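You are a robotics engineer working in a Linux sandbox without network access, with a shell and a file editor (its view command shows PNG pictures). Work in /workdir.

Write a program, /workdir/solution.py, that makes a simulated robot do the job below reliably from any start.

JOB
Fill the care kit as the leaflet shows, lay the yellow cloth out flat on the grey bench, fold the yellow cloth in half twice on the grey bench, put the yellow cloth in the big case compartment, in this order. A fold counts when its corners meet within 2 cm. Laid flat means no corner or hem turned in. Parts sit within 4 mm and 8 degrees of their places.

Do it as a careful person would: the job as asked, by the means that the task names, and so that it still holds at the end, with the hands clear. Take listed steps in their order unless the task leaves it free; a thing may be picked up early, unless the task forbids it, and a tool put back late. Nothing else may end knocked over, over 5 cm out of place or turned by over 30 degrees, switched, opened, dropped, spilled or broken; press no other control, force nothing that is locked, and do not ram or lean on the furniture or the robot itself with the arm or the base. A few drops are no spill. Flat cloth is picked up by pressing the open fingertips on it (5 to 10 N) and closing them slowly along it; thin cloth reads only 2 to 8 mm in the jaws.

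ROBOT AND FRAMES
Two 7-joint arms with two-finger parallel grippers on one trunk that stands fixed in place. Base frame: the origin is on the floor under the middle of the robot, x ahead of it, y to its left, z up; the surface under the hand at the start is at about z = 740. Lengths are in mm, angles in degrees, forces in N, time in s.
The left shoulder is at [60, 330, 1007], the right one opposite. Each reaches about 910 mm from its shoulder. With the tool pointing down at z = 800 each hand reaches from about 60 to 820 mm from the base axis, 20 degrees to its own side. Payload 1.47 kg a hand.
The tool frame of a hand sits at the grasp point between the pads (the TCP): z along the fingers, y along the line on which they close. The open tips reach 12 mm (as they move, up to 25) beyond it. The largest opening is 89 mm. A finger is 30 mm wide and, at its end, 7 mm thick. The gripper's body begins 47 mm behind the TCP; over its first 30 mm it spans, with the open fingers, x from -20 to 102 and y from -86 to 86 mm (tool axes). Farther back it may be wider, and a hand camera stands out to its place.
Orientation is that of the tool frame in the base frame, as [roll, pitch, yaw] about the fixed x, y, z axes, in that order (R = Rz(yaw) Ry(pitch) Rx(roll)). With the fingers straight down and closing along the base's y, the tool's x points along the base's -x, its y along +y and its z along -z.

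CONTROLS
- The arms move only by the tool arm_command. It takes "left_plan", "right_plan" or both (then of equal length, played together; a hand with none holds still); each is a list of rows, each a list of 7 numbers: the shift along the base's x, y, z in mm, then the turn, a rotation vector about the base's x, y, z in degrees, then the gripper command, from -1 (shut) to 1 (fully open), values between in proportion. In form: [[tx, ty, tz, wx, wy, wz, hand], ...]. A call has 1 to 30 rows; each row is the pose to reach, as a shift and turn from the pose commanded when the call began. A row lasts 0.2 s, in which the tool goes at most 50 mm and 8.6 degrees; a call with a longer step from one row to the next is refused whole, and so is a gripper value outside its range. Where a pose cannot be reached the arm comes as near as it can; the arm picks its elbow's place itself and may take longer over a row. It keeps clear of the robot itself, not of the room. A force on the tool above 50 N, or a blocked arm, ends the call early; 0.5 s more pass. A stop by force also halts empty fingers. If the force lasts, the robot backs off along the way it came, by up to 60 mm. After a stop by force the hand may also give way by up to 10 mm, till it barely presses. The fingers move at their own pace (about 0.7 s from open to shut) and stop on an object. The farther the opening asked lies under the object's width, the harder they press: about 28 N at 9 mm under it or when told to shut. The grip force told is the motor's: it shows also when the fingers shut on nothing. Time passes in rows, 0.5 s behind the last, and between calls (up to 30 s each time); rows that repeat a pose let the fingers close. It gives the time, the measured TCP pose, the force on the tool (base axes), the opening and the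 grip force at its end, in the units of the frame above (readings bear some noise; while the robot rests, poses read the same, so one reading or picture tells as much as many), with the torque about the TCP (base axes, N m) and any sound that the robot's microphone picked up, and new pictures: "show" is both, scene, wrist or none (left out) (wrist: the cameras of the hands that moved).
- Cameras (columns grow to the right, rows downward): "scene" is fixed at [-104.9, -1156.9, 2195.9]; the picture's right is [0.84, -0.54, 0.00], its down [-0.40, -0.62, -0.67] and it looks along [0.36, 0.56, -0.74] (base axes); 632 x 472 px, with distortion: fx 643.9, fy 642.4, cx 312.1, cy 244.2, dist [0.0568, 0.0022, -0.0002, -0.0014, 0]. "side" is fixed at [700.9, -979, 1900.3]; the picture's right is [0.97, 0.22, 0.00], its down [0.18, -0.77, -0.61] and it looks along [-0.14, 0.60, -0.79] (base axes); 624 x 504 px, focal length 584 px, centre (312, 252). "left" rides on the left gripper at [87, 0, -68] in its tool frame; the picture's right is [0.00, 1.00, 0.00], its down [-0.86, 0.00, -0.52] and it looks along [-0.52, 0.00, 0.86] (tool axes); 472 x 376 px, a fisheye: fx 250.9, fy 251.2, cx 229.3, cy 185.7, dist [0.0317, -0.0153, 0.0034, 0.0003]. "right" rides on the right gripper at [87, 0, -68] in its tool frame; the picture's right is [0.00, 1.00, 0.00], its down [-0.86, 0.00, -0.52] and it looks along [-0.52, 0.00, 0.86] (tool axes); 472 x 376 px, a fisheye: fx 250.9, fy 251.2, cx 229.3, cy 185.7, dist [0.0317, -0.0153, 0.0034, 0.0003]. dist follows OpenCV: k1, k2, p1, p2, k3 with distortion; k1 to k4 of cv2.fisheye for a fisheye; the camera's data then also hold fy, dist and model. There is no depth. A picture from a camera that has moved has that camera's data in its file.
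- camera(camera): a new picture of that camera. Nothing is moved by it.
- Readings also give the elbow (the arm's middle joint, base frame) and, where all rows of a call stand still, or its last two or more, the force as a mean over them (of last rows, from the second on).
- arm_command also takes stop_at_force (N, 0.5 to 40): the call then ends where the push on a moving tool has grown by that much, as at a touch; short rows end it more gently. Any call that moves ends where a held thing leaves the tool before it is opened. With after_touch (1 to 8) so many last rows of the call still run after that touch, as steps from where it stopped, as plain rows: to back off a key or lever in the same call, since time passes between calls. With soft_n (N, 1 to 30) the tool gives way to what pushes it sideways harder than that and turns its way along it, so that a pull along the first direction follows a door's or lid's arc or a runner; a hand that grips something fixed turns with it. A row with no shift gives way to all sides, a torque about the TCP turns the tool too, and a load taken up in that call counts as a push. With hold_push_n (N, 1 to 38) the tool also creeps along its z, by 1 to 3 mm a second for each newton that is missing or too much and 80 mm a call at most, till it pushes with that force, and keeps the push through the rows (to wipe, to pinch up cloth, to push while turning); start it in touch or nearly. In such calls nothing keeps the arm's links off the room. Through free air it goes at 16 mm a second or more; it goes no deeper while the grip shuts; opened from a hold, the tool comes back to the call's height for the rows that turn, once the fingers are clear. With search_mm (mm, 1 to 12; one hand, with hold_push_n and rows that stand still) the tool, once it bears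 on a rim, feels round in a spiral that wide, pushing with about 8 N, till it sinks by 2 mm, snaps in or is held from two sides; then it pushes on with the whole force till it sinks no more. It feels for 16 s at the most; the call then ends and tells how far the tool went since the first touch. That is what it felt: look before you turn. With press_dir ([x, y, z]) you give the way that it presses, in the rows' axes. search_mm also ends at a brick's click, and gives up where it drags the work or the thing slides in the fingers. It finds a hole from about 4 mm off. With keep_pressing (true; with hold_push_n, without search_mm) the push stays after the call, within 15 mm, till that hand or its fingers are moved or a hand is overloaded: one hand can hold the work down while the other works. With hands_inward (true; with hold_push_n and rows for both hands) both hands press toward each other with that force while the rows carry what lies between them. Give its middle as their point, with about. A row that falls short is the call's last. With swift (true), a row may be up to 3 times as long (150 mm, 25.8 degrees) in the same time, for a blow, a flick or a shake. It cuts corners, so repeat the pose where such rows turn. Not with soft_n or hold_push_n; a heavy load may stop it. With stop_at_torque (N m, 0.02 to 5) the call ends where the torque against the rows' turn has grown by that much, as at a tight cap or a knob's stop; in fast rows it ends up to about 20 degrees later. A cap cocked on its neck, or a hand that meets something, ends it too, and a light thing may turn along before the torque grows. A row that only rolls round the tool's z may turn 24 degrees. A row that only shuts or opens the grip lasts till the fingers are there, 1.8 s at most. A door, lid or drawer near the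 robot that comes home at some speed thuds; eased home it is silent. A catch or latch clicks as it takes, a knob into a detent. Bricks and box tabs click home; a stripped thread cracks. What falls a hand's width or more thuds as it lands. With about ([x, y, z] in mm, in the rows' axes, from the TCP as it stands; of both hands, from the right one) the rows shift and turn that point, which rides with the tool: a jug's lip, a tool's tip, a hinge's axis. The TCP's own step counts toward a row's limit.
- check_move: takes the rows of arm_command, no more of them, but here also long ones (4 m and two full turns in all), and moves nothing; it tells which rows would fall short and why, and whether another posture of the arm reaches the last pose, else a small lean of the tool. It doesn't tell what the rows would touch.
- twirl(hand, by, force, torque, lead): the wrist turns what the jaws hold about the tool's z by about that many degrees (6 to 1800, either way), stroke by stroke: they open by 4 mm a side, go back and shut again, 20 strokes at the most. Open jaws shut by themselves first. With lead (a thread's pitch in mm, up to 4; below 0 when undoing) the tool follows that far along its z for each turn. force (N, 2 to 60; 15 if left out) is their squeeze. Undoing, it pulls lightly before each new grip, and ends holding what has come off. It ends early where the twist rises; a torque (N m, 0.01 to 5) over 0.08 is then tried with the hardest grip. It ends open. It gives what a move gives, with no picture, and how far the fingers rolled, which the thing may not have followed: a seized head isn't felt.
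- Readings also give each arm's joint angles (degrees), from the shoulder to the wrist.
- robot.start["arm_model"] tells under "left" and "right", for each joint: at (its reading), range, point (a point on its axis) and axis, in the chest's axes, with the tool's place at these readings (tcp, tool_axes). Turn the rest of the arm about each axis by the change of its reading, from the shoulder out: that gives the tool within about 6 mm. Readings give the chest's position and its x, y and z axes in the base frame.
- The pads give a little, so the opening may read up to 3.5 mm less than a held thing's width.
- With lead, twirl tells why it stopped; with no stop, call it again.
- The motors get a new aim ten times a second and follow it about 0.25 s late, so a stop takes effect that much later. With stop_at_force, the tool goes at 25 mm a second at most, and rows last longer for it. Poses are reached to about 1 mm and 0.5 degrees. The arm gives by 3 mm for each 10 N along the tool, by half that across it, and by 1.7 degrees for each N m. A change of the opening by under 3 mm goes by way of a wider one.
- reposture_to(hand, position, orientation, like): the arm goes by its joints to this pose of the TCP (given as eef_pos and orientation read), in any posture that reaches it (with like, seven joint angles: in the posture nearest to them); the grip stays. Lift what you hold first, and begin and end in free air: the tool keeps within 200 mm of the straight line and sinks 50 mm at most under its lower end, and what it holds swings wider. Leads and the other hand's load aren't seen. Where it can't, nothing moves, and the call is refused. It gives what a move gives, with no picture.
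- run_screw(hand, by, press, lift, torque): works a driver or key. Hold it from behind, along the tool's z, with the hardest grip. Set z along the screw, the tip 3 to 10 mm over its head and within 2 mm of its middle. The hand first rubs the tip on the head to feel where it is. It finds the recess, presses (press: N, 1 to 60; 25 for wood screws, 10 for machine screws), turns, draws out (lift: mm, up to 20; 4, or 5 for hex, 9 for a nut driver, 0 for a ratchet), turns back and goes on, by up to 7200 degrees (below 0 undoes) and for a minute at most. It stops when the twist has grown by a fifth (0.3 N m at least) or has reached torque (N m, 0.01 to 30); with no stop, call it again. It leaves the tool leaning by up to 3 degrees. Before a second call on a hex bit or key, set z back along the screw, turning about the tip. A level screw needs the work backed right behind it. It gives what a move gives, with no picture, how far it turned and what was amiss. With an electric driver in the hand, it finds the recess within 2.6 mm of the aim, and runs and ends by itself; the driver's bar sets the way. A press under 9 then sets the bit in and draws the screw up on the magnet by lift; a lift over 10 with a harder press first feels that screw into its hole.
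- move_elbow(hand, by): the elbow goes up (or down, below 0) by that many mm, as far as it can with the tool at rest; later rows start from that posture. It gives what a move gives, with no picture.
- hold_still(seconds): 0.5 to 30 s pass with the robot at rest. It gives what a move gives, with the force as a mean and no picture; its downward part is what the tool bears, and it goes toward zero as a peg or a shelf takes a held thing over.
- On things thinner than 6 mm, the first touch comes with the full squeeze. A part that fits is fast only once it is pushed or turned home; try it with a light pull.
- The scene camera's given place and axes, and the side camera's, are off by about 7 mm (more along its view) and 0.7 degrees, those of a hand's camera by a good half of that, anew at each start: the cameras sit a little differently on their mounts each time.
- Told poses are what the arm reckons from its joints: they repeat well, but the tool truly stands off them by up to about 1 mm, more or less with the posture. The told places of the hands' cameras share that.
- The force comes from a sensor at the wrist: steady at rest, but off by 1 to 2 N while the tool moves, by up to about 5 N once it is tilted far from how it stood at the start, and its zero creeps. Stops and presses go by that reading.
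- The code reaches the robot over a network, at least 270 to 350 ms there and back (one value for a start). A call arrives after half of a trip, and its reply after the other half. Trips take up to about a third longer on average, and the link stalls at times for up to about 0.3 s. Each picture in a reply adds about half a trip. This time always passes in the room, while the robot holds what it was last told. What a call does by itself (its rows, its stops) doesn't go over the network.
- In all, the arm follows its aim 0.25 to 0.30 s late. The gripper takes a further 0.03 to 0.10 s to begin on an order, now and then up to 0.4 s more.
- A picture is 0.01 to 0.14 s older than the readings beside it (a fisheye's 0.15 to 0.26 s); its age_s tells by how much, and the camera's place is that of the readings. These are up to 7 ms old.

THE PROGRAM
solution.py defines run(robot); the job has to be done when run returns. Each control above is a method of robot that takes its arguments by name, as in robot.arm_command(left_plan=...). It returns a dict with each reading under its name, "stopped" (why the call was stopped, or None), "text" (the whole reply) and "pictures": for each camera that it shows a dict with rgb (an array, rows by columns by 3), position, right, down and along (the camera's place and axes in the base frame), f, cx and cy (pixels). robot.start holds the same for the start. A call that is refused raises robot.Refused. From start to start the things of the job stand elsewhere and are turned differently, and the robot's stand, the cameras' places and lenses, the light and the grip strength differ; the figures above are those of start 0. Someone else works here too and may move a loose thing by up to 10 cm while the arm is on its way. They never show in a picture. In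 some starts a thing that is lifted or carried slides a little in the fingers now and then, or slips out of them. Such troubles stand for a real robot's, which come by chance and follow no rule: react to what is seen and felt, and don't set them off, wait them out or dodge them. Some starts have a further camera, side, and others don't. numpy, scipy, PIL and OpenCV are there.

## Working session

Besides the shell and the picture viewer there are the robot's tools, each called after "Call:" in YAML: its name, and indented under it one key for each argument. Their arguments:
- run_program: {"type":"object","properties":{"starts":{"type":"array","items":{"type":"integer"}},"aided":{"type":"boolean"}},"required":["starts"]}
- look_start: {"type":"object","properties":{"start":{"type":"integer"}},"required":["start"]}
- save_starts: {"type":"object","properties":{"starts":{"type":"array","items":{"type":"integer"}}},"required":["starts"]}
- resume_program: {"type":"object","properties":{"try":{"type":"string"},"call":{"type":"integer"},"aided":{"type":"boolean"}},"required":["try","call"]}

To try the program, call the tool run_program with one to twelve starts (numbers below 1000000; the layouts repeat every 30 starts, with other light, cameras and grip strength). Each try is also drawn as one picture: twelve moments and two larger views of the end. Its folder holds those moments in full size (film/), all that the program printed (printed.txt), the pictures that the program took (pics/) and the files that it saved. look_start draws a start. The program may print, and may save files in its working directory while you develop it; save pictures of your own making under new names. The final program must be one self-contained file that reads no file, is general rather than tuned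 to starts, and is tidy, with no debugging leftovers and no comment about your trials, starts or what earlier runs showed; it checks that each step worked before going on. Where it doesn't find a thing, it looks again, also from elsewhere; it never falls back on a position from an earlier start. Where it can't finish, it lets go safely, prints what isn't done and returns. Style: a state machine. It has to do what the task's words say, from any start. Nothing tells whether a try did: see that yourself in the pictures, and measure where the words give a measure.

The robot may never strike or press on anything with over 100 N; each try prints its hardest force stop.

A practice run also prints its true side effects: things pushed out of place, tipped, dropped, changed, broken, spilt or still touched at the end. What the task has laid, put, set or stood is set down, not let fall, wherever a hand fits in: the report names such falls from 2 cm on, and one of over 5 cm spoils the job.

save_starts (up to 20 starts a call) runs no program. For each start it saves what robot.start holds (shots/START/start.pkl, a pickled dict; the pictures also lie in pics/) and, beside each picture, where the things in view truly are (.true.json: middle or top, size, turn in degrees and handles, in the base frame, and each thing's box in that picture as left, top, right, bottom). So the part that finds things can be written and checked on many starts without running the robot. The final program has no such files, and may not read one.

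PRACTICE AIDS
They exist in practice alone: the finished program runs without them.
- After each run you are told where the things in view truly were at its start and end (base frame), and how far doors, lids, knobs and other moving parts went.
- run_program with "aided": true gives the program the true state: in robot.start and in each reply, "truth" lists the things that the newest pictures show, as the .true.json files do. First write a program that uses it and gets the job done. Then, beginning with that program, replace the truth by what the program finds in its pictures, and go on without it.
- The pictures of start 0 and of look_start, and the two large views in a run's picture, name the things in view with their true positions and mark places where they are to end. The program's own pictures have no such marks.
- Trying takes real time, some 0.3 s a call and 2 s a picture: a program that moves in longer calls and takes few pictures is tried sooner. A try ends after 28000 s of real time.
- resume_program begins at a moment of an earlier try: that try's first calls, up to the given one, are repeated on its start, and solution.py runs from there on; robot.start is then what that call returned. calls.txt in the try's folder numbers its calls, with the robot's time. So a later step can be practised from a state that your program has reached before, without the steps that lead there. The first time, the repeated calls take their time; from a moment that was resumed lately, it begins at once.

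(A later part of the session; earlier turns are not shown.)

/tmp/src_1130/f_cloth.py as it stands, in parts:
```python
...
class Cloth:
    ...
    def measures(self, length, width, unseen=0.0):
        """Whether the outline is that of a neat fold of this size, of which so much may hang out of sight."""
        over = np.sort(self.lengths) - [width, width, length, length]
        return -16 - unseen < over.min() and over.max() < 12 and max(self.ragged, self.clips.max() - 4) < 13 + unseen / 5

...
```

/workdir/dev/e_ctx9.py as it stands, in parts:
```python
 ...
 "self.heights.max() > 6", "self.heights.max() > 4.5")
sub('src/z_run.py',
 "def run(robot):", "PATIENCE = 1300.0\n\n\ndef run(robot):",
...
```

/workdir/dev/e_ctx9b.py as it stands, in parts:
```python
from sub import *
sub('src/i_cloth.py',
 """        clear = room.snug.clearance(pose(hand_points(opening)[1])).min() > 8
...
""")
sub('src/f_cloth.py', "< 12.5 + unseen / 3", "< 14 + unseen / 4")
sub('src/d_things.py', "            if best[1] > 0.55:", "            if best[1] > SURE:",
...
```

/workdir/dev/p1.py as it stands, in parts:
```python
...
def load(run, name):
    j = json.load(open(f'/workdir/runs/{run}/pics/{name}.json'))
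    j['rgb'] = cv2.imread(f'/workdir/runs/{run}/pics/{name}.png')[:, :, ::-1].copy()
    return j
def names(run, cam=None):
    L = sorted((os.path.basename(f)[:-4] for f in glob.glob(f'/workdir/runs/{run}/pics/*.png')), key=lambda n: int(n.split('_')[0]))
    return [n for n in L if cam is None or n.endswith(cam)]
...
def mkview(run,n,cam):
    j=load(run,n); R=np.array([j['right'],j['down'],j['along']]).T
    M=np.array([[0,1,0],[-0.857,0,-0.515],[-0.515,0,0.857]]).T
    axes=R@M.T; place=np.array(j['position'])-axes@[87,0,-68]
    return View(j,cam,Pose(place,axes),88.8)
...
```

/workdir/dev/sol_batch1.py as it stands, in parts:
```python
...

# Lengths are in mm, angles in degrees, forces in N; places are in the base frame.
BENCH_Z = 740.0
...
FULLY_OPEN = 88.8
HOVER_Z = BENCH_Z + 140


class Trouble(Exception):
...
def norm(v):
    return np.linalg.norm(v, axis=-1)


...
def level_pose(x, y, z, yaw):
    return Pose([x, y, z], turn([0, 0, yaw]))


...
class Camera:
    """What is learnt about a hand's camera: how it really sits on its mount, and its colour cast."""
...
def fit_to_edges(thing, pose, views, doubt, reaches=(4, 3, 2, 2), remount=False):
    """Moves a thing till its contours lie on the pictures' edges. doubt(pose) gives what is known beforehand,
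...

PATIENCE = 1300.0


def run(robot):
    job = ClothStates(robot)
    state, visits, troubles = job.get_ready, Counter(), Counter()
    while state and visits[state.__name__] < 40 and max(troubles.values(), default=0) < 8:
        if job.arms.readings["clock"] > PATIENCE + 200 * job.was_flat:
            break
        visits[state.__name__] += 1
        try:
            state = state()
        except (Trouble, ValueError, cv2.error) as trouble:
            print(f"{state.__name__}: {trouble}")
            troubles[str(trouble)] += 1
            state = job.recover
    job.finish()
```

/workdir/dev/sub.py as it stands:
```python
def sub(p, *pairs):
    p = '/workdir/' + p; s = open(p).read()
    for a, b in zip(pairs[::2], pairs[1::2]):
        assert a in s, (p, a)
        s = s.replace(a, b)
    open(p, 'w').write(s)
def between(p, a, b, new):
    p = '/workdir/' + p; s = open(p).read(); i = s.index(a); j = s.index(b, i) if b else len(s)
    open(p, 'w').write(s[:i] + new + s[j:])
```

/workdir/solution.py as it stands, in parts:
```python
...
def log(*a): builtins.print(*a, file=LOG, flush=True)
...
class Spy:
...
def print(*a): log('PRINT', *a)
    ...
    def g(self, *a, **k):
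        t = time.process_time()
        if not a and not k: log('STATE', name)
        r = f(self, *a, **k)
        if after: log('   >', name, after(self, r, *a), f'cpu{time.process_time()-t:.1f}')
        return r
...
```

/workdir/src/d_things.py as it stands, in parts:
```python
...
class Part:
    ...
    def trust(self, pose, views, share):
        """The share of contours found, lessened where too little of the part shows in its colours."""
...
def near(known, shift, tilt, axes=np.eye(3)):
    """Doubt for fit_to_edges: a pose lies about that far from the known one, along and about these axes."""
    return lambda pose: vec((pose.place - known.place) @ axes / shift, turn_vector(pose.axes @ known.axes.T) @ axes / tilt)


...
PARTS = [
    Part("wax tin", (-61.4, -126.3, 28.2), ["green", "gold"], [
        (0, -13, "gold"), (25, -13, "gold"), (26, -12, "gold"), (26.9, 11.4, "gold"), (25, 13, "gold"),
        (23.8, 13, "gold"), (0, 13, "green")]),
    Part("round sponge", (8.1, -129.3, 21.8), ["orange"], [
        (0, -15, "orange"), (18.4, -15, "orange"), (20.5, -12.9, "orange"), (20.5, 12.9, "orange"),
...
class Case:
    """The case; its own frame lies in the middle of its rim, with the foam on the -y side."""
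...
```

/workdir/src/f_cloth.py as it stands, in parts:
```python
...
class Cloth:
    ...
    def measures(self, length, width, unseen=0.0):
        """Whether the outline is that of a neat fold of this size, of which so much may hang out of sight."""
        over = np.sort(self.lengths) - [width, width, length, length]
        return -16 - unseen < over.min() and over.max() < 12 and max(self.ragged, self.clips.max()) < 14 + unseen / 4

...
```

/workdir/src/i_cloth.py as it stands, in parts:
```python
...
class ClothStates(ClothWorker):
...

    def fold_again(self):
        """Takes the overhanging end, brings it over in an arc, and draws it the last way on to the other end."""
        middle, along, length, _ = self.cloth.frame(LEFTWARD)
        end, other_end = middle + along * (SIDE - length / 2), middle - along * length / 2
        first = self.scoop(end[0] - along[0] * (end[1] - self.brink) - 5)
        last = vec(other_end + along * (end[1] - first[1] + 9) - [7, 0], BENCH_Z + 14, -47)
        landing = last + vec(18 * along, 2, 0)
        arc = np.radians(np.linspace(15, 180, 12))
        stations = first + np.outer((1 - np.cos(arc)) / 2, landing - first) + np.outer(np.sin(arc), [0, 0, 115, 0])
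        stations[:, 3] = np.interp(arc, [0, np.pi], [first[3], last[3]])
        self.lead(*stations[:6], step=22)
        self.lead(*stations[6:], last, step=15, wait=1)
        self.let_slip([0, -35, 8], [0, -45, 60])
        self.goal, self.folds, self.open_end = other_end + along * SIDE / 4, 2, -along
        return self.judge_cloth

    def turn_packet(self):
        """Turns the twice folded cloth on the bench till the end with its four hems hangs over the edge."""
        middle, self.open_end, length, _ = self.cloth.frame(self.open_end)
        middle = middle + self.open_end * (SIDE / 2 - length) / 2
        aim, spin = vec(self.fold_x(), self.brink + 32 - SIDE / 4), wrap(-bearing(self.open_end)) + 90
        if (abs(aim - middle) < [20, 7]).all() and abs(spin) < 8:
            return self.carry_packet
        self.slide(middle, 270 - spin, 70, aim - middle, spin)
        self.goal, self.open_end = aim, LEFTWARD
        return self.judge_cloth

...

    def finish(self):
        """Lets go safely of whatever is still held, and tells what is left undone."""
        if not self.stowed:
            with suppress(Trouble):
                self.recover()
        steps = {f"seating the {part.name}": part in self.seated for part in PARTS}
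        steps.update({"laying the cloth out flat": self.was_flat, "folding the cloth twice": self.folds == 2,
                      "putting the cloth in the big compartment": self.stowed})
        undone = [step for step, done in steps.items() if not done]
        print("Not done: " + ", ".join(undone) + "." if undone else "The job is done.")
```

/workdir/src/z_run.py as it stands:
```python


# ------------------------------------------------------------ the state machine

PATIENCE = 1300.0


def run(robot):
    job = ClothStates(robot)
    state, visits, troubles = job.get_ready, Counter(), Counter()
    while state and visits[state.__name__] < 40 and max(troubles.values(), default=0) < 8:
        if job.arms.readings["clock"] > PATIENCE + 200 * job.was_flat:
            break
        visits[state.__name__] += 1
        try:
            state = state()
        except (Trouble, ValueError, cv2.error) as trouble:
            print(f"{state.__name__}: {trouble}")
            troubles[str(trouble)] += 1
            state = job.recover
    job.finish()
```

```bash
cd /workdir; cat > dev/p12.py <<'EOF'
import re,glob,sys,numpy as np
for f in sorted(glob.glob('runs/05[01]_start*/log.txt')):
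    T=open(f).read(); out=[]
    for m in re.finditer(r'(see_cloth|check_case) f(\d) cover .*\n\s+TRUE [\d.]+ z(\d+) (\[\[.*?\]\])',T):
        if m[2]=='2':
            c=np.array(eval(m[4]),float); g=np.linalg.norm(c[:,None]-c,axis=2); o=np.argsort(c[:,2])
            d=c[o[2:]].mean(0)-c[o[:2]].mean(0)
            out.append(f"{m[1][:3]} {g.max():.0f} ({d[0]:.0f},{d[1]:.0f}) z{m[3]}")
    if out: print(f[5:-8].ljust(13),' | '.join(out))
EOF
python dev/p12.py; diff <(sed -n '/def carry_packet/,/def check_case/p;/def let_slip/,/def clear_case/p;/def turn_packet/,/def carry/p' runs/051_start112/solution.py) <(sed -n '/def carry_packet/,/def check_case/p;/def let_slip/,/def clear_case/p;/def turn_packet/,/def carry/p' dev/sol_batch1.py)
```

```text
050_start61   see 7 (-3,4) z754 | see 11 (3,-4) z753 | che 11 (4,-9) z772
050_start64   see 10 (-4,2) z752 | see 13 (2,-4) z752 | che 15 (4,-4) z773
050_start66   see 35 (-16,3) z760 | see 39 (14,4) z760 | che 38 (22,-6) z775
050_start67   see 23 (14,-4) z769 | see 8 (-0,6) z760 | che 9 (6,0) z776
050_start71   see 41 (12,4) z764 | see 38 (15,-11) z763 | che 39 (-14,-6) z778
050_start72   see 9 (2,3) z757 | see 12 (-0,-2) z753 | che 14 (4,-8) z774
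050_start75   see 15 (6,-10) z769 | see 14 (4,-2) z765 | che 10 (2,6) z777
050_start76   see 8 (2,-4) z758 | see 9 (2,2) z756 | che 7 (4,-1) z777
050_start79   see 5 (-1,0) z758 | see 10 (2,1) z753 | che 11 (6,-6) z778
050_start80   see 25 (11,-13) z768 | see 23 (4,-6) z758 | see 23 (8,-14) z757 | che 15 (-0,10) z777
051_start101  see 12 (-2,4) z766 | see 13 (2,-2) z762 | che 14 (4,-5) z778
051_start105  see 16 (8,-6) z769 | see 14 (-4,6) z768 | che 10 (4,2) z778
051_start110  see 11 (2,-6) z765 | see 13 (4,5) z757 | che 11 (6,2) z778
051_start112  see 16 (2,-10) z771 | see 4 (-2,2) z756 | see 7 (2,-2) z753 | che 8 (4,-3) z772
051_start116  see 19 (8,-10) z775 | see 17 (-10,-6) z760 | che 14 (-0,7) z779
051_start92   see 11 (2,-8) z758 | see 10 (1,6) z756 | che 9 (4,4) z776
051_start93   see 17 (4,5) z757 | see 16 (6,-4) z756 | che 17 (0,-6) z773
```

```bash
cd /workdir/dev; cat > e_ctx9c.py <<'EOF'
from sub import *
old = open('/workdir/runs/051_start112/solution.py').read()
between('src/i_cloth.py', "    def fold_again(self):", "    def turn_packet(self):", old[old.index("    def fold_again(self):"):old.index("    def turn_packet(self):")])
sub('src/f_cloth.py', "max(self.ragged, self.clips.max()) < 14 + unseen / 4", "max(self.ragged, self.clips.max() - 4) < 13 + unseen / 5")
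sub('src/i_cloth.py', "    def finish(self):", '''    def has_time(self):
        """Whether to go on; a cloth that has lain flat is given the time for its folds."""
        return self.arms.readings["clock"] < PATIENCE + 180 * self.was_flat

    def finish(self):''')
sub('src/a_geometry.py', "HOVER_Z = BENCH_Z + 140\n", "HOVER_Z = BENCH_Z + 140\nPATIENCE = 1180.0\n", "# Lengths are in mm, angles in degrees, forces in N;", "# Lengths are in mm, angles in degrees, forces in N, times in s;")
sub('src/z_run.py', "PATIENCE = 1300.0\n\n\n", "",
 """    while state and visits[state.__name__] < 40 and max(troubles.values(), default=0) < 8:
        if job.arms.readings["clock"] > PATIENCE + 200 * job.was_flat:
            break
""", """    while state and job.has_time() and visits[state.__name__] < 40 and max(troubles.values(), default=0) < 8:
""")
EOF
python e_ctx9c.py; cd ..; export OMP_NUM_THREADS=1; ./mk clothonly; (timeout 100 python dev/mock3.py 2 8 2>&1 | cut -c1-200 | tail); ./mk kitonly; (timeout 100 python dev/mock2.py 0 2>&1 | grep -v File | tail -5); cat src/*.py > solution.py; cp solution.py dev/sol_batch2.py; python -c "import ast;ast.parse(open('solution.py').read());print('ok')"; diff dev/sol_batch1.py solution.py
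```

```text
2 [ 493. -350.] rows 2655 cpu 4 Not done: seating the wax tin, seating the round sponge, seating the oil bottle, sea fetch_ fetch_ fetch_ fetch_ fetch_ lay_ou smooth smooth zonezone [526.  7
8 [ 443. -200.] rows 2856 cpu 5 Not done: seating the wax tin, seating the round sponge, seating the oil bottle, sea fetch_ fetch_ fetch_ fetch_ fetch_ fetch_ lay_ou smooth smooth zonezone [502. 22
0 rows 1415 cpu 2 KIT DONE | PRINT CRASH Traceback (most recent call last):
TypeError: unsupported format string passed to NoneType.__format__

CPU 2.650595534
 hand_over hand_over
ok
12c12
< # Lengths are in mm, angles in degrees, forces in N; places are in the base frame.
---
> # Lengths are in mm, angles in degrees, forces in N, times in s; places are in the base frame.
17a18
> PATIENCE = 1180.0
510a512,514
> DOUBTFUL, SURE = 0.48, 0.66
> 
> 
596c600
<             if best[1] > 0.55:
---
>             if best[1] > SURE:
1113c1117
<         return -16 - unseen < over.min() and over.max() < 12 and max(self.ragged, self.clips.max()) < 12.5 + unseen / 3
---
>         return -16 - unseen < over.min() and over.max() < 12 and max(self.ragged, self.clips.max() - 4) < 13 + unseen / 5
1299c1303
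<         """Looks over the board for the parts that are not seated, and farther afield for any that is missing."""
---
>         """Looks over the board for the parts that are not seated, and farther afield for any that is missing or doubtful."""
1301,1302c1305,1307
<         wanted, found, views = [part for part in PARTS if part not in self.seated], {}, []
<         for spots in ([(128, 110), (128, -110)], [(-70, 200), (-70, -220)], [(200, 280), (200, -300)]):
---
>         trusts, found, views = {part: DOUBTFUL for part in PARTS if part not in self.seated}, {}, []
>         x, y, _ = self.board.own(self.HANDOVER)
>         for spots in ([(128, 110), (128, -110)], [(-70, 200), (-70, -220)], [(200, 280), (200, -300)], [(x, y + 80), (x, y - 20)]):
1308c1313
<             points = self.board(np.mgrid[-220:380:7, -420:380:7, -4:80:12].reshape(3, -1).T)
---
>             points = self.board(np.mgrid[-220:380:7, -420:max(380, spots[0][1] + 200):7, -4:80:12].reshape(3, -1).T)
1310,1318c1315,1322
<             for part in wanted:
<                 if part not in found:
<                     pose, trust = part.seek(views, points, self.furniture)
<                     if trust > 0.48:
<                         found[part] = part.settled(pose, self.furniture)
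<                     elif self.sits_right(part, views):
<                         self.seated.append(part)
<             self.loose, wanted = found, [part for part in wanted if part not in self.seated]
<             if len(found) == len(wanted):
---
>             for part in trusts:
>                 pose, trust = part.seek(views, points, self.furniture)
>                 if trust > trusts[part]:
>                     found[part], trusts[part] = part.settled(pose, self.furniture), trust
>                 elif part not in found and self.sits_right(part, views):
>                     self.seated.append(part)
>             self.loose, trusts = found, {part: trust for part, trust in trusts.items() if trust < SURE and part not in self.seated}
>             if not trusts:
1465c1469
<         return share > 0.38 and norm(pose.place - seat.place) < 5.5 and part.tilt(pose) < 7
---
>         return share > 0.38 and part.trust(pose, views, 1.0) > 0.25 and norm(pose.place - seat.place) < 5.5 and part.tilt(pose) < 7
1614,1615c1618,1619
<         clear = room.snug.clearance(pose(hand_points(opening)[1])).min() > 8
<         return clear and self.reaches(hand, pose) and self.reaches(hand, pose.raised(80))
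---
>         fingers, others = (room.snug.clearance(pose(points)).min() for points in hand_points(opening))
>         return fingers > -3 and others > 8 and self.reaches(hand, pose) and self.reaches(hand, pose.raised(80))
1910a1915
>         aims += LEFTWARD * max(self.board.place[1] + 220 - aims[:, 1].min(), 0)
1998c2003
<         """Takes the overhanging end, brings it over in an arc, and draws it the last way on to the other end."""
---
>         """Takes the overhanging end and brings it over, in an arc, on to the other end."""
2002,2003c2007
<         last = vec(other_end + along * (end[1] - first[1] + 15) - [8, 0], BENCH_Z + 11, -50)
<         landing = last + vec(30 * along, 2, 0)
---
>         last = vec(other_end + along * (end[1] - first[1] + 20) - [10, 0], BENCH_Z + 12, -38)
2005c2009
<         stations = first + np.outer((1 - np.cos(arc)) / 2, landing - first) + np.outer(np.sin(arc), [0, 0, 115, 0])
---
>         stations = first + np.outer((1 - np.cos(arc)) / 2, last - first) + np.outer(np.sin(arc), [0, 0, 115, 0])
2008c2012
<         self.lead(*stations[6:], last, step=15, wait=1)
---
>         self.lead(*stations[6:], step=15, wait=1)
2064,2066c2068,2070
<                 self.folds, self.sights, self.goal = 0, [], self.zone - [0, 60]
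<                 self.arms.go(right=[(vec(place[:2], BENCH_Z + 300), None), (vec(450, self.zone[1] + 20, BENCH_Z + 260), None),
<                                     (vec(450, self.zone[1] + 50, BENCH_Z + 32), None)], step=25)
---
>                 self.folds, self.sights, self.goal = 0, [], vec(420, min(self.zone[1], 150))
>                 self.arms.go(right=[(vec(place[:2], BENCH_Z + 300), None), (vec(self.goal + [0, 20], BENCH_Z + 240), None),
>                                     (vec(self.goal + [0, 60], BENCH_Z + 32), None)], step=25)
2091a2096,2099
>     def has_time(self):
>         """Whether to go on; a cloth that has lain flat is given the time for its folds."""
>         return self.arms.readings["clock"] < PATIENCE + 180 * self.was_flat
> 
2106,2108d2113
< PATIENCE = 1300.0
< 
< 
2112,2114c2117
<     while state and visits[state.__name__] < 40 and max(troubles.values(), default=0) < 8:
<         if job.arms.readings["clock"] > PATIENCE + 200 * job.was_flat:
<             break
---
>     while state and job.has_time() and visits[state.__name__] < 40 and max(troubles.values(), default=0) < 8:
```

```bash
cd /workdir; export OMP_NUM_THREADS=1; cat > dev/p13.py <<'EOF'
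exec(open('/workdir/dev/p1.py').read())
CASE={121:(443,-300),122:(493,-350),123:(343,-250),124:(343,-350),125:(343,-250),126:(343,-350),127:(343,-250),128:(443,-200),129:(393,-350),130:(443,-250),131:(443,-250)}
for s in CASE:
    run=f'055_start{s}'; num=lambda n:int(n.split('_')[0]); R=[n for n in names(run,'right') if num(n)]; cam=Camera()
    V=[mkview(run,n,cam) for n in R[:4]]
    shape=Case([]); case=level_pose(*CASE[s],782,0); on_rim = near(case, [50, 50, 0.05], [0.03, 0.03, 20])
    case,_=fit_to_edges(shape,case,V,on_rim,(14,8),remount=True); shape.open_pockets=PARTS
    case,q=fit_to_edges(shape,case,V,on_rim,(4,2,2),remount=True)
    last=min(num(n) for n in names(run,'left') if num(n)>60 and abs(load(run,n)['position'][2]-1170)<5)
    V=[mkview(run,n,cam) for n in R if num(n)<last][-2:]; out=[]
    for p in PARTS:
        seat=case@p.seat(); ps,sh=fit_to_edges(p,seat,V,near(seat,1.5,2)); out.append(f'{sh:.2f}/{p.trust(ps,V,1.0):.2f}')
    print(s,*out)
EOF
timeout 60 python dev/p13.py
```

```text
121 0.65/1.00 0.90/1.00 0.71/1.00 0.68/1.00 0.64/1.00 0.62/1.00
122 0.68/1.00 0.90/1.00 0.75/1.00 0.73/1.00 0.67/1.00 0.67/1.00
123 0.76/1.00 0.91/1.00 0.76/1.00 0.73/1.00 0.70/1.00 0.64/1.00
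124 0.76/1.00 0.87/1.00 0.74/1.00 0.72/1.00 0.67/1.00 0.62/1.00
125 0.49/1.00 0.85/1.00 0.79/1.00 0.72/1.00 0.68/1.00 0.59/1.00
126 0.78/1.00 0.84/1.00 0.73/1.00 0.72/1.00 0.65/1.00 0.59/1.00
127 0.68/1.00 0.87/1.00 0.76/1.00 0.78/1.00 0.69/1.00 0.60/1.00
128 0.77/1.00 0.85/1.00 0.77/1.00 0.65/1.00 0.70/1.00 0.60/1.00
129 0.77/0.97 0.86/1.00 0.76/1.00 0.77/1.00 0.68/1.00 0.68/1.00
130 0.77/1.00 0.84/1.00 0.73/1.00 0.72/1.00 0.73/1.00 0.58/1.00
131 0.55/1.00 0.84/1.00 0.78/1.00 0.73/1.00 0.63/1.00 0.66/1.00
```

Call:
run_program:
  starts: [132,133,134,135,136,137,138,139,140,141,142,143]
  aided: false

```text
start 132: the program ran to its end; ended at 872 s after 364 calls; force stops 0; side effects: none; picture: runs/057_start132/film.png
truly, at the start (base frame, mm): wax tin middle [606.0, -134.0, 765.0], turned 7.0 degrees; round sponge middle [580.0, -456.0, 760.0], turned 163.0 degrees; oil bottle middle [536.0, -247.0, 790.0], turned -133.0 degrees; grease tub middle [537.0, -192.0, 770.0], turned 89.0 degrees; paint bottle middle [668.0, -384.0, 765.0], turned -93.0 degrees; saddle brush middle [623.0, -250.0, 768.0], turned -90.0 degrees; yellow cloth middle [521.0, 290.0, 759.0], its own corners [[396.0, 292.0, 743.0], [503.0, 299.0, 741.0], [674.0, 318.0, 741.0], [466.0, 239.0, 746.0]], 27% lying open; grey bench top [635.0, -50.0, 740.0], turned -90.0 degrees; big case compartment top [393.0, -187.0, 757.0], turned -90.0 degrees; care kit case middle [393.0, -250.0, 767.0], turned -90.0 degrees; care kit work board middle [465.0, -250.0, 746.0], turned -90.0 degrees
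truly, at the end (base frame, mm): wax tin middle [330.0, -378.0, 783.0], turned 101.0 degrees; round sponge middle [401.0, -379.0, 785.0], turned -111.0 degrees; oil bottle middle [461.0, -381.0, 808.0], turned -138.0 degrees; grease tub middle [424.0, -318.0, 788.0], turned 158.0 degrees; paint bottle middle [472.0, -323.0, 795.0], turned 38.0 degrees; saddle brush middle [346.0, -317.0, 786.0], turned 0.0 degrees; yellow cloth middle [398.0, -182.0, 760.0], its own corners [[473.0, -111.0, 758.0], [480.0, -124.0, 761.0], [470.0, -104.0, 758.0], [470.0, -108.0, 758.0]], 27% lying open; grey bench top [635.0, -50.0, 740.0], turned -90.0 degrees; big case compartment top [393.0, -187.0, 757.0], turned -90.0 degrees; care kit work board middle [465.0, -250.0, 746.0], turned -90.0 degrees; care kit case middle [393.0, -250.0, 767.0], turned -90.0 degrees; care kit leaflet middle [825.0, -250.0, 873.0], turned -85.0 degrees
find_parts: the right hand fell short
find_parts: the right hand fell short
find_parts: the right hand fell short
take_part: the fingers did not close on the grease tub
The job is done.

start 133: the program ran to its end; ended at 1049 s after 423 calls; force stops 0; side effects: none; picture: runs/057_start133/film.png
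truly, at the start (base frame, mm): wax tin middle [580.0, -214.0, 765.0], turned -155.0 degrees; round sponge middle [579.0, -560.0, 755.0], turned -27.0 degrees; oil bottle middle [540.0, -455.0, 790.0], turned -54.0 degrees; grease tub middle [501.0, -306.0, 770.0], turned 134.0 degrees; paint bottle middle [626.0, -478.0, 752.0], turned 88.0 degrees; saddle brush middle [578.0, -323.0, 768.0], turned -78.0 degrees; yellow cloth middle [520.0, 283.0, 762.0], its own corners [[404.0, 265.0, 741.0], [515.0, 280.0, 740.0], [612.0, 372.0, 741.0], [484.0, 254.0, 788.0]], 21% lying open; grey bench top [585.0, -150.0, 740.0], turned -90.0 degrees; big case compartment top [343.0, -287.0, 757.0], turned -90.0 degrees; care kit case middle [343.0, -350.0, 767.0], turned -90.0 degrees; care kit work board middle [415.0, -350.0, 746.0], turned -90.0 degrees; care kit leaflet middle [766.0, -364.0, 873.0], turned -87.0 degrees
truly, at the end (base frame, mm): wax tin middle [280.0, -476.0, 783.0], turned 145.0 degrees; round sponge middle [351.0, -479.0, 785.0], turned -70.0 degrees; oil bottle middle [411.0, -479.0, 808.0], turned -131.0 degrees; grease tub middle [375.0, -418.0, 788.0], turned 109.0 degrees; paint bottle middle [423.0, -422.0, 795.0], turned 129.0 degrees; saddle brush middle [296.0, -416.0, 786.0], turned -180.0 degrees; yellow cloth middle [348.0, -285.0, 760.0], its own corners [[416.0, -204.0, 758.0], [419.0, -207.0, 758.0], [421.0, -211.0, 763.0], [414.0, -226.0, 784.0]], 26% lying open; grey bench top [585.0, -150.0, 740.0], turned -90.0 degrees; big case compartment top [343.0, -287.0, 757.0], turned -90.0 degrees; care kit work board middle [415.0, -350.0, 746.0], turned -90.0 degrees; care kit case middle [343.0, -350.0, 767.0], turned -90.0 degrees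; care kit leaflet middle [766.0, -364.0, 873.0], turned -87.0 degrees
take_part: the fingers did not close on the round sponge
The job is done.

start 134: the program ran to its end; ended at 717 s after 304 calls; force stops 0; side effects: none; picture: runs/057_start134/film.png
truly, at the start (base frame, mm): wax tin middle [556.0, -84.0, 753.0], turned -60.0 degrees; round sponge middle [505.0, -260.0, 767.0], turned -90.0 degrees; oil bottle middle [544.0, -516.0, 778.0], turned 144.0 degrees; grease tub middle [581.0, -246.0, 770.0], turned 42.0 degrees; paint bottle middle [596.0, -518.0, 765.0], turned -32.0 degrees; saddle brush middle [563.0, -356.0, 768.0], turned 104.0 degrees; yellow cloth middle [493.0, 317.0, 758.0], its own corners [[370.0, 306.0, 741.0], [480.0, 315.0, 740.0], [590.0, 396.0, 741.0], [469.0, 352.0, 753.0]], 24% lying open; grey bench top [585.0, -100.0, 740.0], turned -90.0 degrees; big case compartment top [343.0, -237.0, 757.0], turned -90.0 degrees; care kit work board middle [415.0, -300.0, 746.0], turned -90.0 degrees; care kit case middle [343.0, -300.0, 767.0], turned -90.0 degrees; care kit leaflet middle [765.0, -281.0, 873.0], turned -100.0 degrees
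truly, at the end (base frame, mm): wax tin middle [280.0, -427.0, 783.0], turned 144.0 degrees; round sponge middle [350.0, -430.0, 785.0], turned -112.0 degrees; oil bottle middle [409.0, -429.0, 808.0], turned 156.0 degrees; grease tub middle [373.0, -368.0, 788.0], turned 49.0 degrees; paint bottle middle [421.0, -372.0, 795.0], turned 52.0 degrees; saddle brush middle [295.0, -365.0, 786.0], turned -1.0 degrees; yellow cloth middle [346.0, -229.0, 761.0], its own corners [[415.0, -151.0, 762.0], [414.0, -149.0, 763.0], [402.0, -145.0, 759.0], [422.0, -170.0, 764.0]], 25% lying open; grey bench top [585.0, -100.0, 740.0], turned -90.0 degrees; big case compartment top [342.0, -237.0, 757.0], turned -90.0 degrees; care kit work board middle [415.0, -300.0, 746.0], turned -90.0 degrees; care kit case middle [342.0, -300.0, 767.0], turned -90.0 degrees; care kit leaflet middle [765.0, -281.0, 873.0], turned -100.0 degrees
seat_part: stopped in row 2 (right hand): the held thing left the tool; the commanded pose is now the measured one
The job is done.

start 135: the program ran to its end; ended at 698 s after 271 calls; force stops 0; side effects: none; picture: runs/057_start135/film.png
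truly, at the start (base frame, mm): wax tin middle [648.0, -136.0, 753.0], turned 67.0 degrees; round sponge middle [663.0, -469.0, 767.0], turned 135.0 degrees; oil bottle middle [594.0, -528.0, 790.0], turned -20.0 degrees; grease tub middle [687.0, -566.0, 758.0], turned 1.0 degrees; paint bottle middle [695.0, -403.0, 777.0], turned 61.0 degrees; saddle brush middle [644.0, -306.0, 768.0], turned 167.0 degrees; yellow cloth middle [590.0, 276.0, 756.0], its own corners [[471.0, 251.0, 741.0], [564.0, 263.0, 741.0], [694.0, 371.0, 741.0], [620.0, 192.0, 741.0]], 24% lying open; grey bench top [685.0, -150.0, 740.0], turned -90.0 degrees; big case compartment top [443.0, -287.0, 757.0], turned -90.0 degrees; care kit case middle [443.0, -350.0, 767.0], turned -90.0 degrees; care kit work board middle [515.0, -350.0, 746.0], turned -90.0 degrees
truly, at the end (base frame, mm): wax tin middle [499.0, -324.0, 770.0], turned 103.0 degrees; round sponge middle [663.0, -469.0, 767.0], turned 135.0 degrees; oil bottle middle [594.0, -528.0, 790.0], turned -20.0 degrees; grease tub middle [687.0, -566.0, 758.0], turned 1.0 degrees; paint bottle middle [695.0, -403.0, 777.0], turned 61.0 degrees; saddle brush middle [644.0, -306.0, 768.0], turned 167.0 degrees; yellow cloth middle [590.0, 276.0, 756.0], its own corners [[471.0, 251.0, 741.0], [564.0, 263.0, 741.0], [694.0, 371.0, 741.0], [620.0, 192.0, 741.0]], 24% lying open; grey bench top [685.0, -150.0, 740.0], turned -90.0 degrees; big case compartment top [443.0, -287.0, 757.0], turned -90.0 degrees; care kit case middle [443.0, -350.0, 767.0], turned -90.0 degrees; care kit work board middle [515.0, -350.0, 746.0], turned -90.0 degrees
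seat_part: stopped in row 15 (right hand): the held thing left the tool; the commanded pose is now the measured one
find_parts: the right hand fell short
find_parts: the right hand fell short
find_parts: the right hand fell short
find_parts: the right hand fell short
find_parts: the right hand fell short
find_parts: the right hand fell short
find_parts: the right hand fell short
find_parts: the right hand fell short
Not done: seating the wax tin, seating the round sponge, seating the oil bottle, seating the saddle brush, seating the grease tub, seating the paint bottle, laying the cloth out flat, folding the cloth twice, putting the cloth in the big compartment.

start 136: the program ran to its end; ended at 622 s after 263 calls; force stops 0; side effects: none; picture: runs/057_start136/film.png
truly, at the start (base frame, mm): wax tin middle [547.0, -180.0, 765.0], turned 94.0 degrees; round sponge middle [505.0, -310.0, 767.0], turned -90.0 degrees; oil bottle middle [574.0, -448.0, 790.0], turned 82.0 degrees; grease tub middle [493.0, -370.0, 770.0], turned -25.0 degrees; paint bottle middle [502.0, -507.0, 777.0], turned 165.0 degrees; saddle brush middle [599.0, -291.0, 768.0], turned -79.0 degrees; yellow cloth middle [484.0, 216.0, 760.0], its own corners [[381.0, 152.0, 741.0], [468.0, 211.0, 740.0], [572.0, 340.0, 741.0], [494.0, 154.0, 741.0]], 27% lying open; grey bench top [585.0, -150.0, 740.0], turned -90.0 degrees; big case compartment top [343.0, -287.0, 757.0], turned -90.0 degrees; care kit leaflet middle [744.0, -346.0, 873.0], turned -91.0 degrees; care kit work board middle [415.0, -350.0, 746.0], turned -90.0 degrees; care kit case middle [343.0, -350.0, 767.0], turned -90.0 degrees
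truly, at the end (base frame, mm): wax tin middle [281.0, -477.0, 783.0], turned 169.0 degrees; round sponge middle [351.0, -480.0, 785.0], turned -172.0 degrees; oil bottle middle [411.0, -479.0, 808.0], turned 158.0 degrees; grease tub middle [375.0, -418.0, 788.0], turned -20.0 degrees; paint bottle middle [422.0, -422.0, 795.0], turned -39.0 degrees; saddle brush middle [297.0, -416.0, 786.0], turned 0.0 degrees; yellow cloth middle [347.0, -286.0, 761.0], its own corners [[420.0, -212.0, 759.0], [425.0, -221.0, 762.0], [424.0, -221.0, 763.0], [419.0, -208.0, 758.0]], 25% lying open; grey bench top [585.0, -150.0, 740.0], turned -90.0 degrees; big case compartment top [343.0, -287.0, 757.0], turned -90.0 degrees; care kit work board middle [415.0, -350.0, 746.0], turned -90.0 degrees; care kit case middle [343.0, -350.0, 767.0], turned -90.0 degrees; care kit leaflet middle [744.0, -346.0, 873.0], turned -91.0 degrees
take_part: the fingers did not close on the grease tub
The job is done.

start 137: the program ran to its end; ended at 818 s after 339 calls; force stops 0; side effects: none; picture: runs/057_start137/film.png
truly, at the start (base frame, mm): wax tin middle [674.0, -247.0, 765.0], turned -115.0 degrees; round sponge middle [605.0, -153.0, 763.0], turned 177.0 degrees; oil bottle middle [743.0, -454.0, 755.0], turned 88.0 degrees; grease tub middle [617.0, -456.0, 770.0], turned -174.0 degrees; paint bottle middle [713.0, -516.0, 765.0], turned 32.0 degrees; saddle brush middle [673.0, -350.0, 768.0], turned -90.0 degrees; yellow cloth middle [568.0, 320.0, 757.0], its own corners [[445.0, 306.0, 742.0], [544.0, 290.0, 741.0], [659.0, 425.0, 741.0], [560.0, 258.0, 741.0]], 25% lying open; grey bench top [685.0, -150.0, 740.0], turned -90.0 degrees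; big case compartment top [443.0, -287.0, 757.0], turned -90.0 degrees; care kit case middle [443.0, -350.0, 767.0], turned -90.0 degrees
truly, at the end (base frame, mm): wax tin middle [382.0, -476.0, 783.0], turned 85.0 degrees; round sponge middle [451.0, -480.0, 785.0], turned 57.0 degrees; oil bottle middle [511.0, -480.0, 808.0], turned 41.0 degrees; grease tub middle [475.0, -418.0, 788.0], turned -134.0 degrees; paint bottle middle [523.0, -422.0, 795.0], turned -168.0 degrees; saddle brush middle [397.0, -416.0, 786.0], turned 180.0 degrees; yellow cloth middle [446.0, -285.0, 760.0], its own corners [[522.0, -209.0, 759.0], [524.0, -228.0, 768.0], [517.0, -207.0, 758.0], [519.0, -211.0, 758.0]], 25% lying open; grey bench top [685.0, -150.0, 740.0], turned -90.0 degrees; big case compartment top [443.0, -287.0, 757.0], turned -90.0 degrees; care kit work board middle [515.0, -350.0, 746.0], turned -90.0 degrees; care kit case middle [443.0, -350.0, 767.0], turned -90.0 degrees; care kit leaflet middle [869.0, -337.0, 873.0], turned -84.0 degrees
set_aside: stopped in row 18 (right hand): the held thing left the tool; the commanded pose is now the measured one
seat_part: stopped in row 9 (right hand): the held thing left the tool; the commanded pose is now the measured one
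take_part: the oil bottle is no longer where it was seen
The job is done.

start 138: the program ran to its end; ended at 1175 s after 467 calls; force stops 0; side effects: none; picture: runs/057_start138/film.png
truly, at the start (base frame, mm): wax tin middle [565.0, -125.0, 765.0], turned -90.0 degrees; round sponge middle [577.0, -224.0, 767.0], turned 101.0 degrees; oil bottle middle [634.0, -204.0, 790.0], turned 20.0 degrees; grease tub middle [609.0, -473.0, 758.0], turned -83.0 degrees; paint bottle middle [594.0, -21.0, 752.0], turned -3.0 degrees; saddle brush middle [572.0, -315.0, 768.0], turned -180.0 degrees; yellow cloth middle [480.0, 348.0, 760.0], its own corners [[379.0, 286.0, 741.0], [464.0, 339.0, 741.0], [580.0, 461.0, 741.0], [465.0, 305.0, 760.0]], 23% lying open; grey bench top [635.0, -50.0, 740.0], turned -90.0 degrees; big case compartment top [393.0, -187.0, 757.0], turned -90.0 degrees; care kit case middle [393.0, -250.0, 767.0], turned -90.0 degrees; care kit work board middle [465.0, -250.0, 746.0], turned -90.0 degrees; care kit leaflet middle [814.0, -221.0, 873.0], turned -83.0 degrees
truly, at the end (base frame, mm): wax tin middle [330.0, -376.0, 783.0], turned 131.0 degrees; round sponge middle [401.0, -380.0, 785.0], turned 68.0 degrees; oil bottle middle [461.0, -380.0, 808.0], turned -41.0 degrees; grease tub middle [424.0, -318.0, 788.0], turned -175.0 degrees; paint bottle middle [472.0, -322.0, 795.0], turned 32.0 degrees; saddle brush middle [346.0, -315.0, 786.0], turned 180.0 degrees; yellow cloth middle [397.0, -184.0, 761.0], its own corners [[471.0, -113.0, 770.0], [465.0, -110.0, 766.0], [465.0, -102.0, 758.0], [472.0, -126.0, 777.0]], 27% lying open; grey bench top [635.0, -50.0, 740.0], turned -90.0 degrees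; big case compartment top [393.0, -187.0, 757.0], turned -90.0 degrees; care kit work board middle [465.0, -250.0, 746.0], turned -90.0 degrees; care kit case middle [393.0, -250.0, 767.0], turned -90.0 degrees; care kit leaflet middle [814.0, -221.0, 873.0], turned -83.0 degrees
The job is done.

start 139: the program ran to its end; ended at 618 s after 250 calls; force stops 0; side effects: none; picture: runs/057_start139/film.png
truly, at the start (base frame, mm): wax tin middle [584.0, -144.0, 765.0], turned -56.0 degrees; round sponge middle [500.0, -148.0, 767.0], turned 120.0 degrees; oil bottle middle [598.0, -476.0, 778.0], turned -40.0 degrees; grease tub middle [511.0, -33.0, 758.0], turned 94.0 degrees; paint bottle middle [548.0, -339.0, 777.0], turned -58.0 degrees; saddle brush middle [573.0, -250.0, 768.0], turned -90.0 degrees; yellow cloth middle [487.0, 308.0, 760.0], its own corners [[376.0, 277.0, 741.0], [467.0, 297.0, 741.0], [626.0, 398.0, 741.0], [470.0, 259.0, 751.0]], 26% lying open; grey bench top [585.0, -50.0, 740.0], turned -90.0 degrees; big case compartment top [343.0, -187.0, 757.0], turned -90.0 degrees; care kit work board middle [415.0, -250.0, 746.0], turned -90.0 degrees; care kit case middle [343.0, -250.0, 767.0], turned -90.0 degrees; care kit leaflet middle [782.0, -236.0, 873.0], turned -97.0 degrees
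truly, at the end (base frame, mm): wax tin middle [280.0, -377.0, 783.0], turned -114.0 degrees; round sponge middle [350.0, -380.0, 785.0], turned -38.0 degrees; oil bottle middle [411.0, -380.0, 808.0], turned -92.0 degrees; grease tub middle [374.0, -318.0, 788.0], turned 151.0 degrees; paint bottle middle [422.0, -322.0, 795.0], turned -11.0 degrees; saddle brush middle [296.0, -316.0, 786.0], turned 0.0 degrees; yellow cloth middle [348.0, -185.0, 760.0], its own corners [[423.0, -115.0, 761.0], [415.0, -113.0, 758.0], [418.0, -107.0, 759.0], [420.0, -109.0, 759.0]], 26% lying open; grey bench top [585.0, -50.0, 740.0], turned -90.0 degrees; big case compartment top [343.0, -187.0, 757.0], turned -90.0 degrees; care kit work board middle [415.0, -250.0, 746.0], turned -90.0 degrees; care kit case middle [343.0, -250.0, 767.0], turned -90.0 degrees; care kit leaflet middle [782.0, -236.0, 873.0], turned -97.0 degrees
The job is done.

start 140: the program ran to its end; ended at 636 s after 268 calls; force stops 0; side effects: none; picture: runs/057_start140/film.png
truly, at the start (base frame, mm): wax tin middle [551.0, -145.0, 765.0], turned 41.0 degrees; round sponge middle [648.0, -159.0, 767.0], turned -23.0 degrees; oil bottle middle [708.0, -380.0, 755.0], turned -99.0 degrees; grease tub middle [550.0, -290.0, 770.0], turned -90.0 degrees; paint bottle middle [590.0, -379.0, 777.0], turned 33.0 degrees; saddle brush middle [634.0, -475.0, 755.0], turned 179.0 degrees; yellow cloth middle [576.0, 307.0, 758.0], its own corners [[466.0, 282.0, 741.0], [554.0, 315.0, 741.0], [694.0, 396.0, 741.0], [618.0, 220.0, 741.0]], 26% lying open; grey bench top [635.0, -50.0, 740.0], turned -90.0 degrees; big case compartment top [393.0, -187.0, 757.0], turned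 -90.0 degrees; care kit case middle [393.0, -250.0, 767.0], turned -90.0 degrees
truly, at the end (base frame, mm): wax tin middle [330.0, -377.0, 783.0], turned 70.0 degrees; round sponge middle [400.0, -380.0, 785.0], turned -129.0 degrees; oil bottle middle [461.0, -380.0, 808.0], turned -57.0 degrees; grease tub middle [423.0, -318.0, 788.0], turned -58.0 degrees; paint bottle middle [473.0, -322.0, 795.0], turned -150.0 degrees; saddle brush middle [346.0, -315.0, 786.0], turned 0.0 degrees; yellow cloth middle [396.0, -185.0, 760.0], its own corners [[465.0, -105.0, 758.0], [469.0, -113.0, 760.0], [475.0, -112.0, 761.0], [467.0, -112.0, 758.0]], 26% lying open; grey bench top [635.0, -50.0, 740.0], turned -90.0 degrees; big case compartment top [393.0, -187.0, 757.0], turned -90.0 degrees; care kit work board middle [465.0, -250.0, 746.0], turned -90.0 degrees; care kit case middle [393.0, -250.0, 767.0], turned -90.0 degrees; care kit leaflet middle [831.0, -268.0, 873.0], turned -84.0 degrees
The job is done.

start 141: the program ran to its end; ended at 770 s after 319 calls; force stops 0; side effects: none; picture: runs/057_start141/film.png
truly, at the start (base frame, mm): wax tin middle [565.0, -175.0, 765.0], turned -90.0 degrees; round sponge middle [544.0, -83.0, 755.0], turned 103.0 degrees; oil bottle middle [633.0, -537.0, 755.0], turned -174.0 degrees; grease tub middle [542.0, -468.0, 770.0], turned 81.0 degrees; paint bottle middle [630.0, -166.0, 777.0], turned -107.0 degrees; saddle brush middle [577.0, -234.0, 768.0], turned 179.0 degrees; yellow cloth middle [513.0, 282.0, 760.0], its own corners [[418.0, 224.0, 741.0], [502.0, 265.0, 740.0], [571.0, 411.0, 741.0], [509.0, 238.0, 750.0]], 18% lying open; grey bench top [635.0, -100.0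, 740.0], turned -90.0 degrees; big case compartment top [393.0, -237.0, 757.0], turned -90.0 degrees; care kit work board middle [465.0, -300.0, 746.0], turned -90.0 degrees; care kit case middle [393.0, -300.0, 767.0], turned -90.0 degrees
truly, at the end (base frame, mm): wax tin middle [330.0, -426.0, 783.0], turned -10.0 degrees; round sponge middle [402.0, -430.0, 785.0], turned 101.0 degrees; oil bottle middle [460.0, -429.0, 808.0], turned -3.0 degrees; grease tub middle [422.0, -368.0, 788.0], turned 96.0 degrees; paint bottle middle [472.0, -373.0, 795.0], turned 2.0 degrees; saddle brush middle [346.0, -365.0, 786.0], turned 179.0 degrees; yellow cloth middle [398.0, -234.0, 761.0], its own corners [[470.0, -159.0, 758.0], [478.0, -174.0, 762.0], [473.0, -158.0, 758.0], [474.0, -166.0, 759.0]], 26% lying open; grey bench top [635.0, -100.0, 740.0], turned -90.0 degrees; big case compartment top [393.0, -237.0, 757.0], turned -90.0 degrees; care kit work board middle [465.0, -300.0, 746.0], turned -90.0 degrees; care kit case middle [393.0, -300.0, 767.0], turned -90.0 degrees; care kit leaflet middle [832.0, -316.0, 873.0], turned -89.0 degrees
take_part: the fingers did not close on the round sponge
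fetch_corner: the left hand did not get hold of the cloth
The job is done.

start 142: the program ran to its end; ended at 570 s after 241 calls; force stops 0; side effects: none; picture: runs/057_start142/film.png
truly, at the start (base frame, mm): wax tin middle [648.0, -43.0, 759.0], turned 99.0 degrees; round sponge middle [615.0, -172.0, 767.0], turned 135.0 degrees; oil bottle middle [702.0, -453.0, 778.0], turned 82.0 degrees; grease tub middle [597.0, -338.0, 770.0], turned -170.0 degrees; paint bottle middle [641.0, -411.0, 777.0], turned -117.0 degrees; saddle brush middle [693.0, -241.0, 768.0], turned 70.0 degrees; yellow cloth middle [532.0, 327.0, 756.0], its own corners [[414.0, 295.0, 741.0], [502.0, 319.0, 742.0], [657.0, 418.0, 741.0], [552.0, 258.0, 741.0]], 25% lying open; grey bench top [685.0, -50.0, 740.0], turned -90.0 degrees; big case compartment top [443.0, -187.0, 757.0], turned -90.0 degrees
truly, at the end (base frame, mm): wax tin middle [382.0, -376.0, 783.0], turned -86.0 degrees; round sponge middle [452.0, -379.0, 785.0], turned -172.0 degrees; oil bottle middle [512.0, -381.0, 808.0], turned 139.0 degrees; grease tub middle [474.0, -318.0, 788.0], turned 157.0 degrees; paint bottle middle [522.0, -322.0, 795.0], turned -130.0 degrees; saddle brush middle [397.0, -316.0, 786.0], turned 0.0 degrees; yellow cloth middle [447.0, -186.0, 760.0], its own corners [[518.0, -112.0, 759.0], [518.0, -110.0, 760.0], [523.0, -108.0, 761.0], [519.0, -119.0, 757.0]], 27% lying open; grey bench top [685.0, -50.0, 740.0], turned -90.0 degrees; big case compartment top [443.0, -187.0, 757.0], turned -90.0 degrees; care kit work board middle [515.0, -250.0, 746.0], turned -90.0 degrees; care kit case middle [443.0, -250.0, 767.0], turned -90.0 degrees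; care kit leaflet middle [881.0, -222.0, 873.0], turned -91.0 degrees
The job is done.

start 143: the program ran to its end; ended at 704 s after 292 calls; force stops 0; side effects: none; picture: runs/057_start143/film.png
truly, at the start (base frame, mm): wax tin middle [593.0, -128.0, 765.0], turned -11.0 degrees; round sponge middle [639.0, -399.0, 767.0], turned -136.0 degrees; oil bottle middle [633.0, -472.0, 778.0], turned 104.0 degrees; grease tub middle [584.0, -292.0, 770.0], turned 70.0 degrees; paint bottle middle [546.0, -466.0, 752.0], turned 2.0 degrees; saddle brush middle [695.0, -293.0, 755.0], turned -73.0 degrees; yellow cloth middle [495.0, 354.0, 758.0], its own corners [[384.0, 356.0, 741.0], [470.0, 332.0, 741.0], [641.0, 418.0, 741.0], [455.0, 268.0, 741.0]], 29% lying open; grey bench top [635.0, -50.0, 740.0], turned -90.0 degrees; big case compartment top [393.0, -187.0, 757.0], turned -90.0 degrees; care kit case middle [393.0, -250.0, 767.0], turned -90.0 degrees
truly, at the end (base frame, mm): wax tin middle [332.0, -376.0, 783.0], turned -117.0 degrees; round sponge middle [401.0, -379.0, 785.0], turned -66.0 degrees; oil bottle middle [461.0, -381.0, 808.0], turned -173.0 degrees; grease tub middle [423.0, -318.0, 788.0], turned 20.0 degrees; paint bottle middle [473.0, -322.0, 795.0], turned -163.0 degrees; saddle brush middle [347.0, -316.0, 786.0], turned 0.0 degrees; yellow cloth middle [398.0, -186.0, 760.0], its own corners [[473.0, -118.0, 759.0], [471.0, -110.0, 759.0], [477.0, -111.0, 760.0], [472.0, -120.0, 758.0]], 26% lying open; grey bench top [635.0, -50.0, 740.0], turned -90.0 degrees; big case compartment top [393.0, -187.0, 757.0], turned -90.0 degrees; care kit work board middle [465.0, -250.0, 746.0], turned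 -90.0 degrees; care kit case middle [394.0, -250.0, 767.0], turned -90.0 degrees; care kit leaflet middle [826.0, -259.0, 873.0], turned -88.0 degrees
take_part: the fingers did not close on the saddle brush
The job is done.
```

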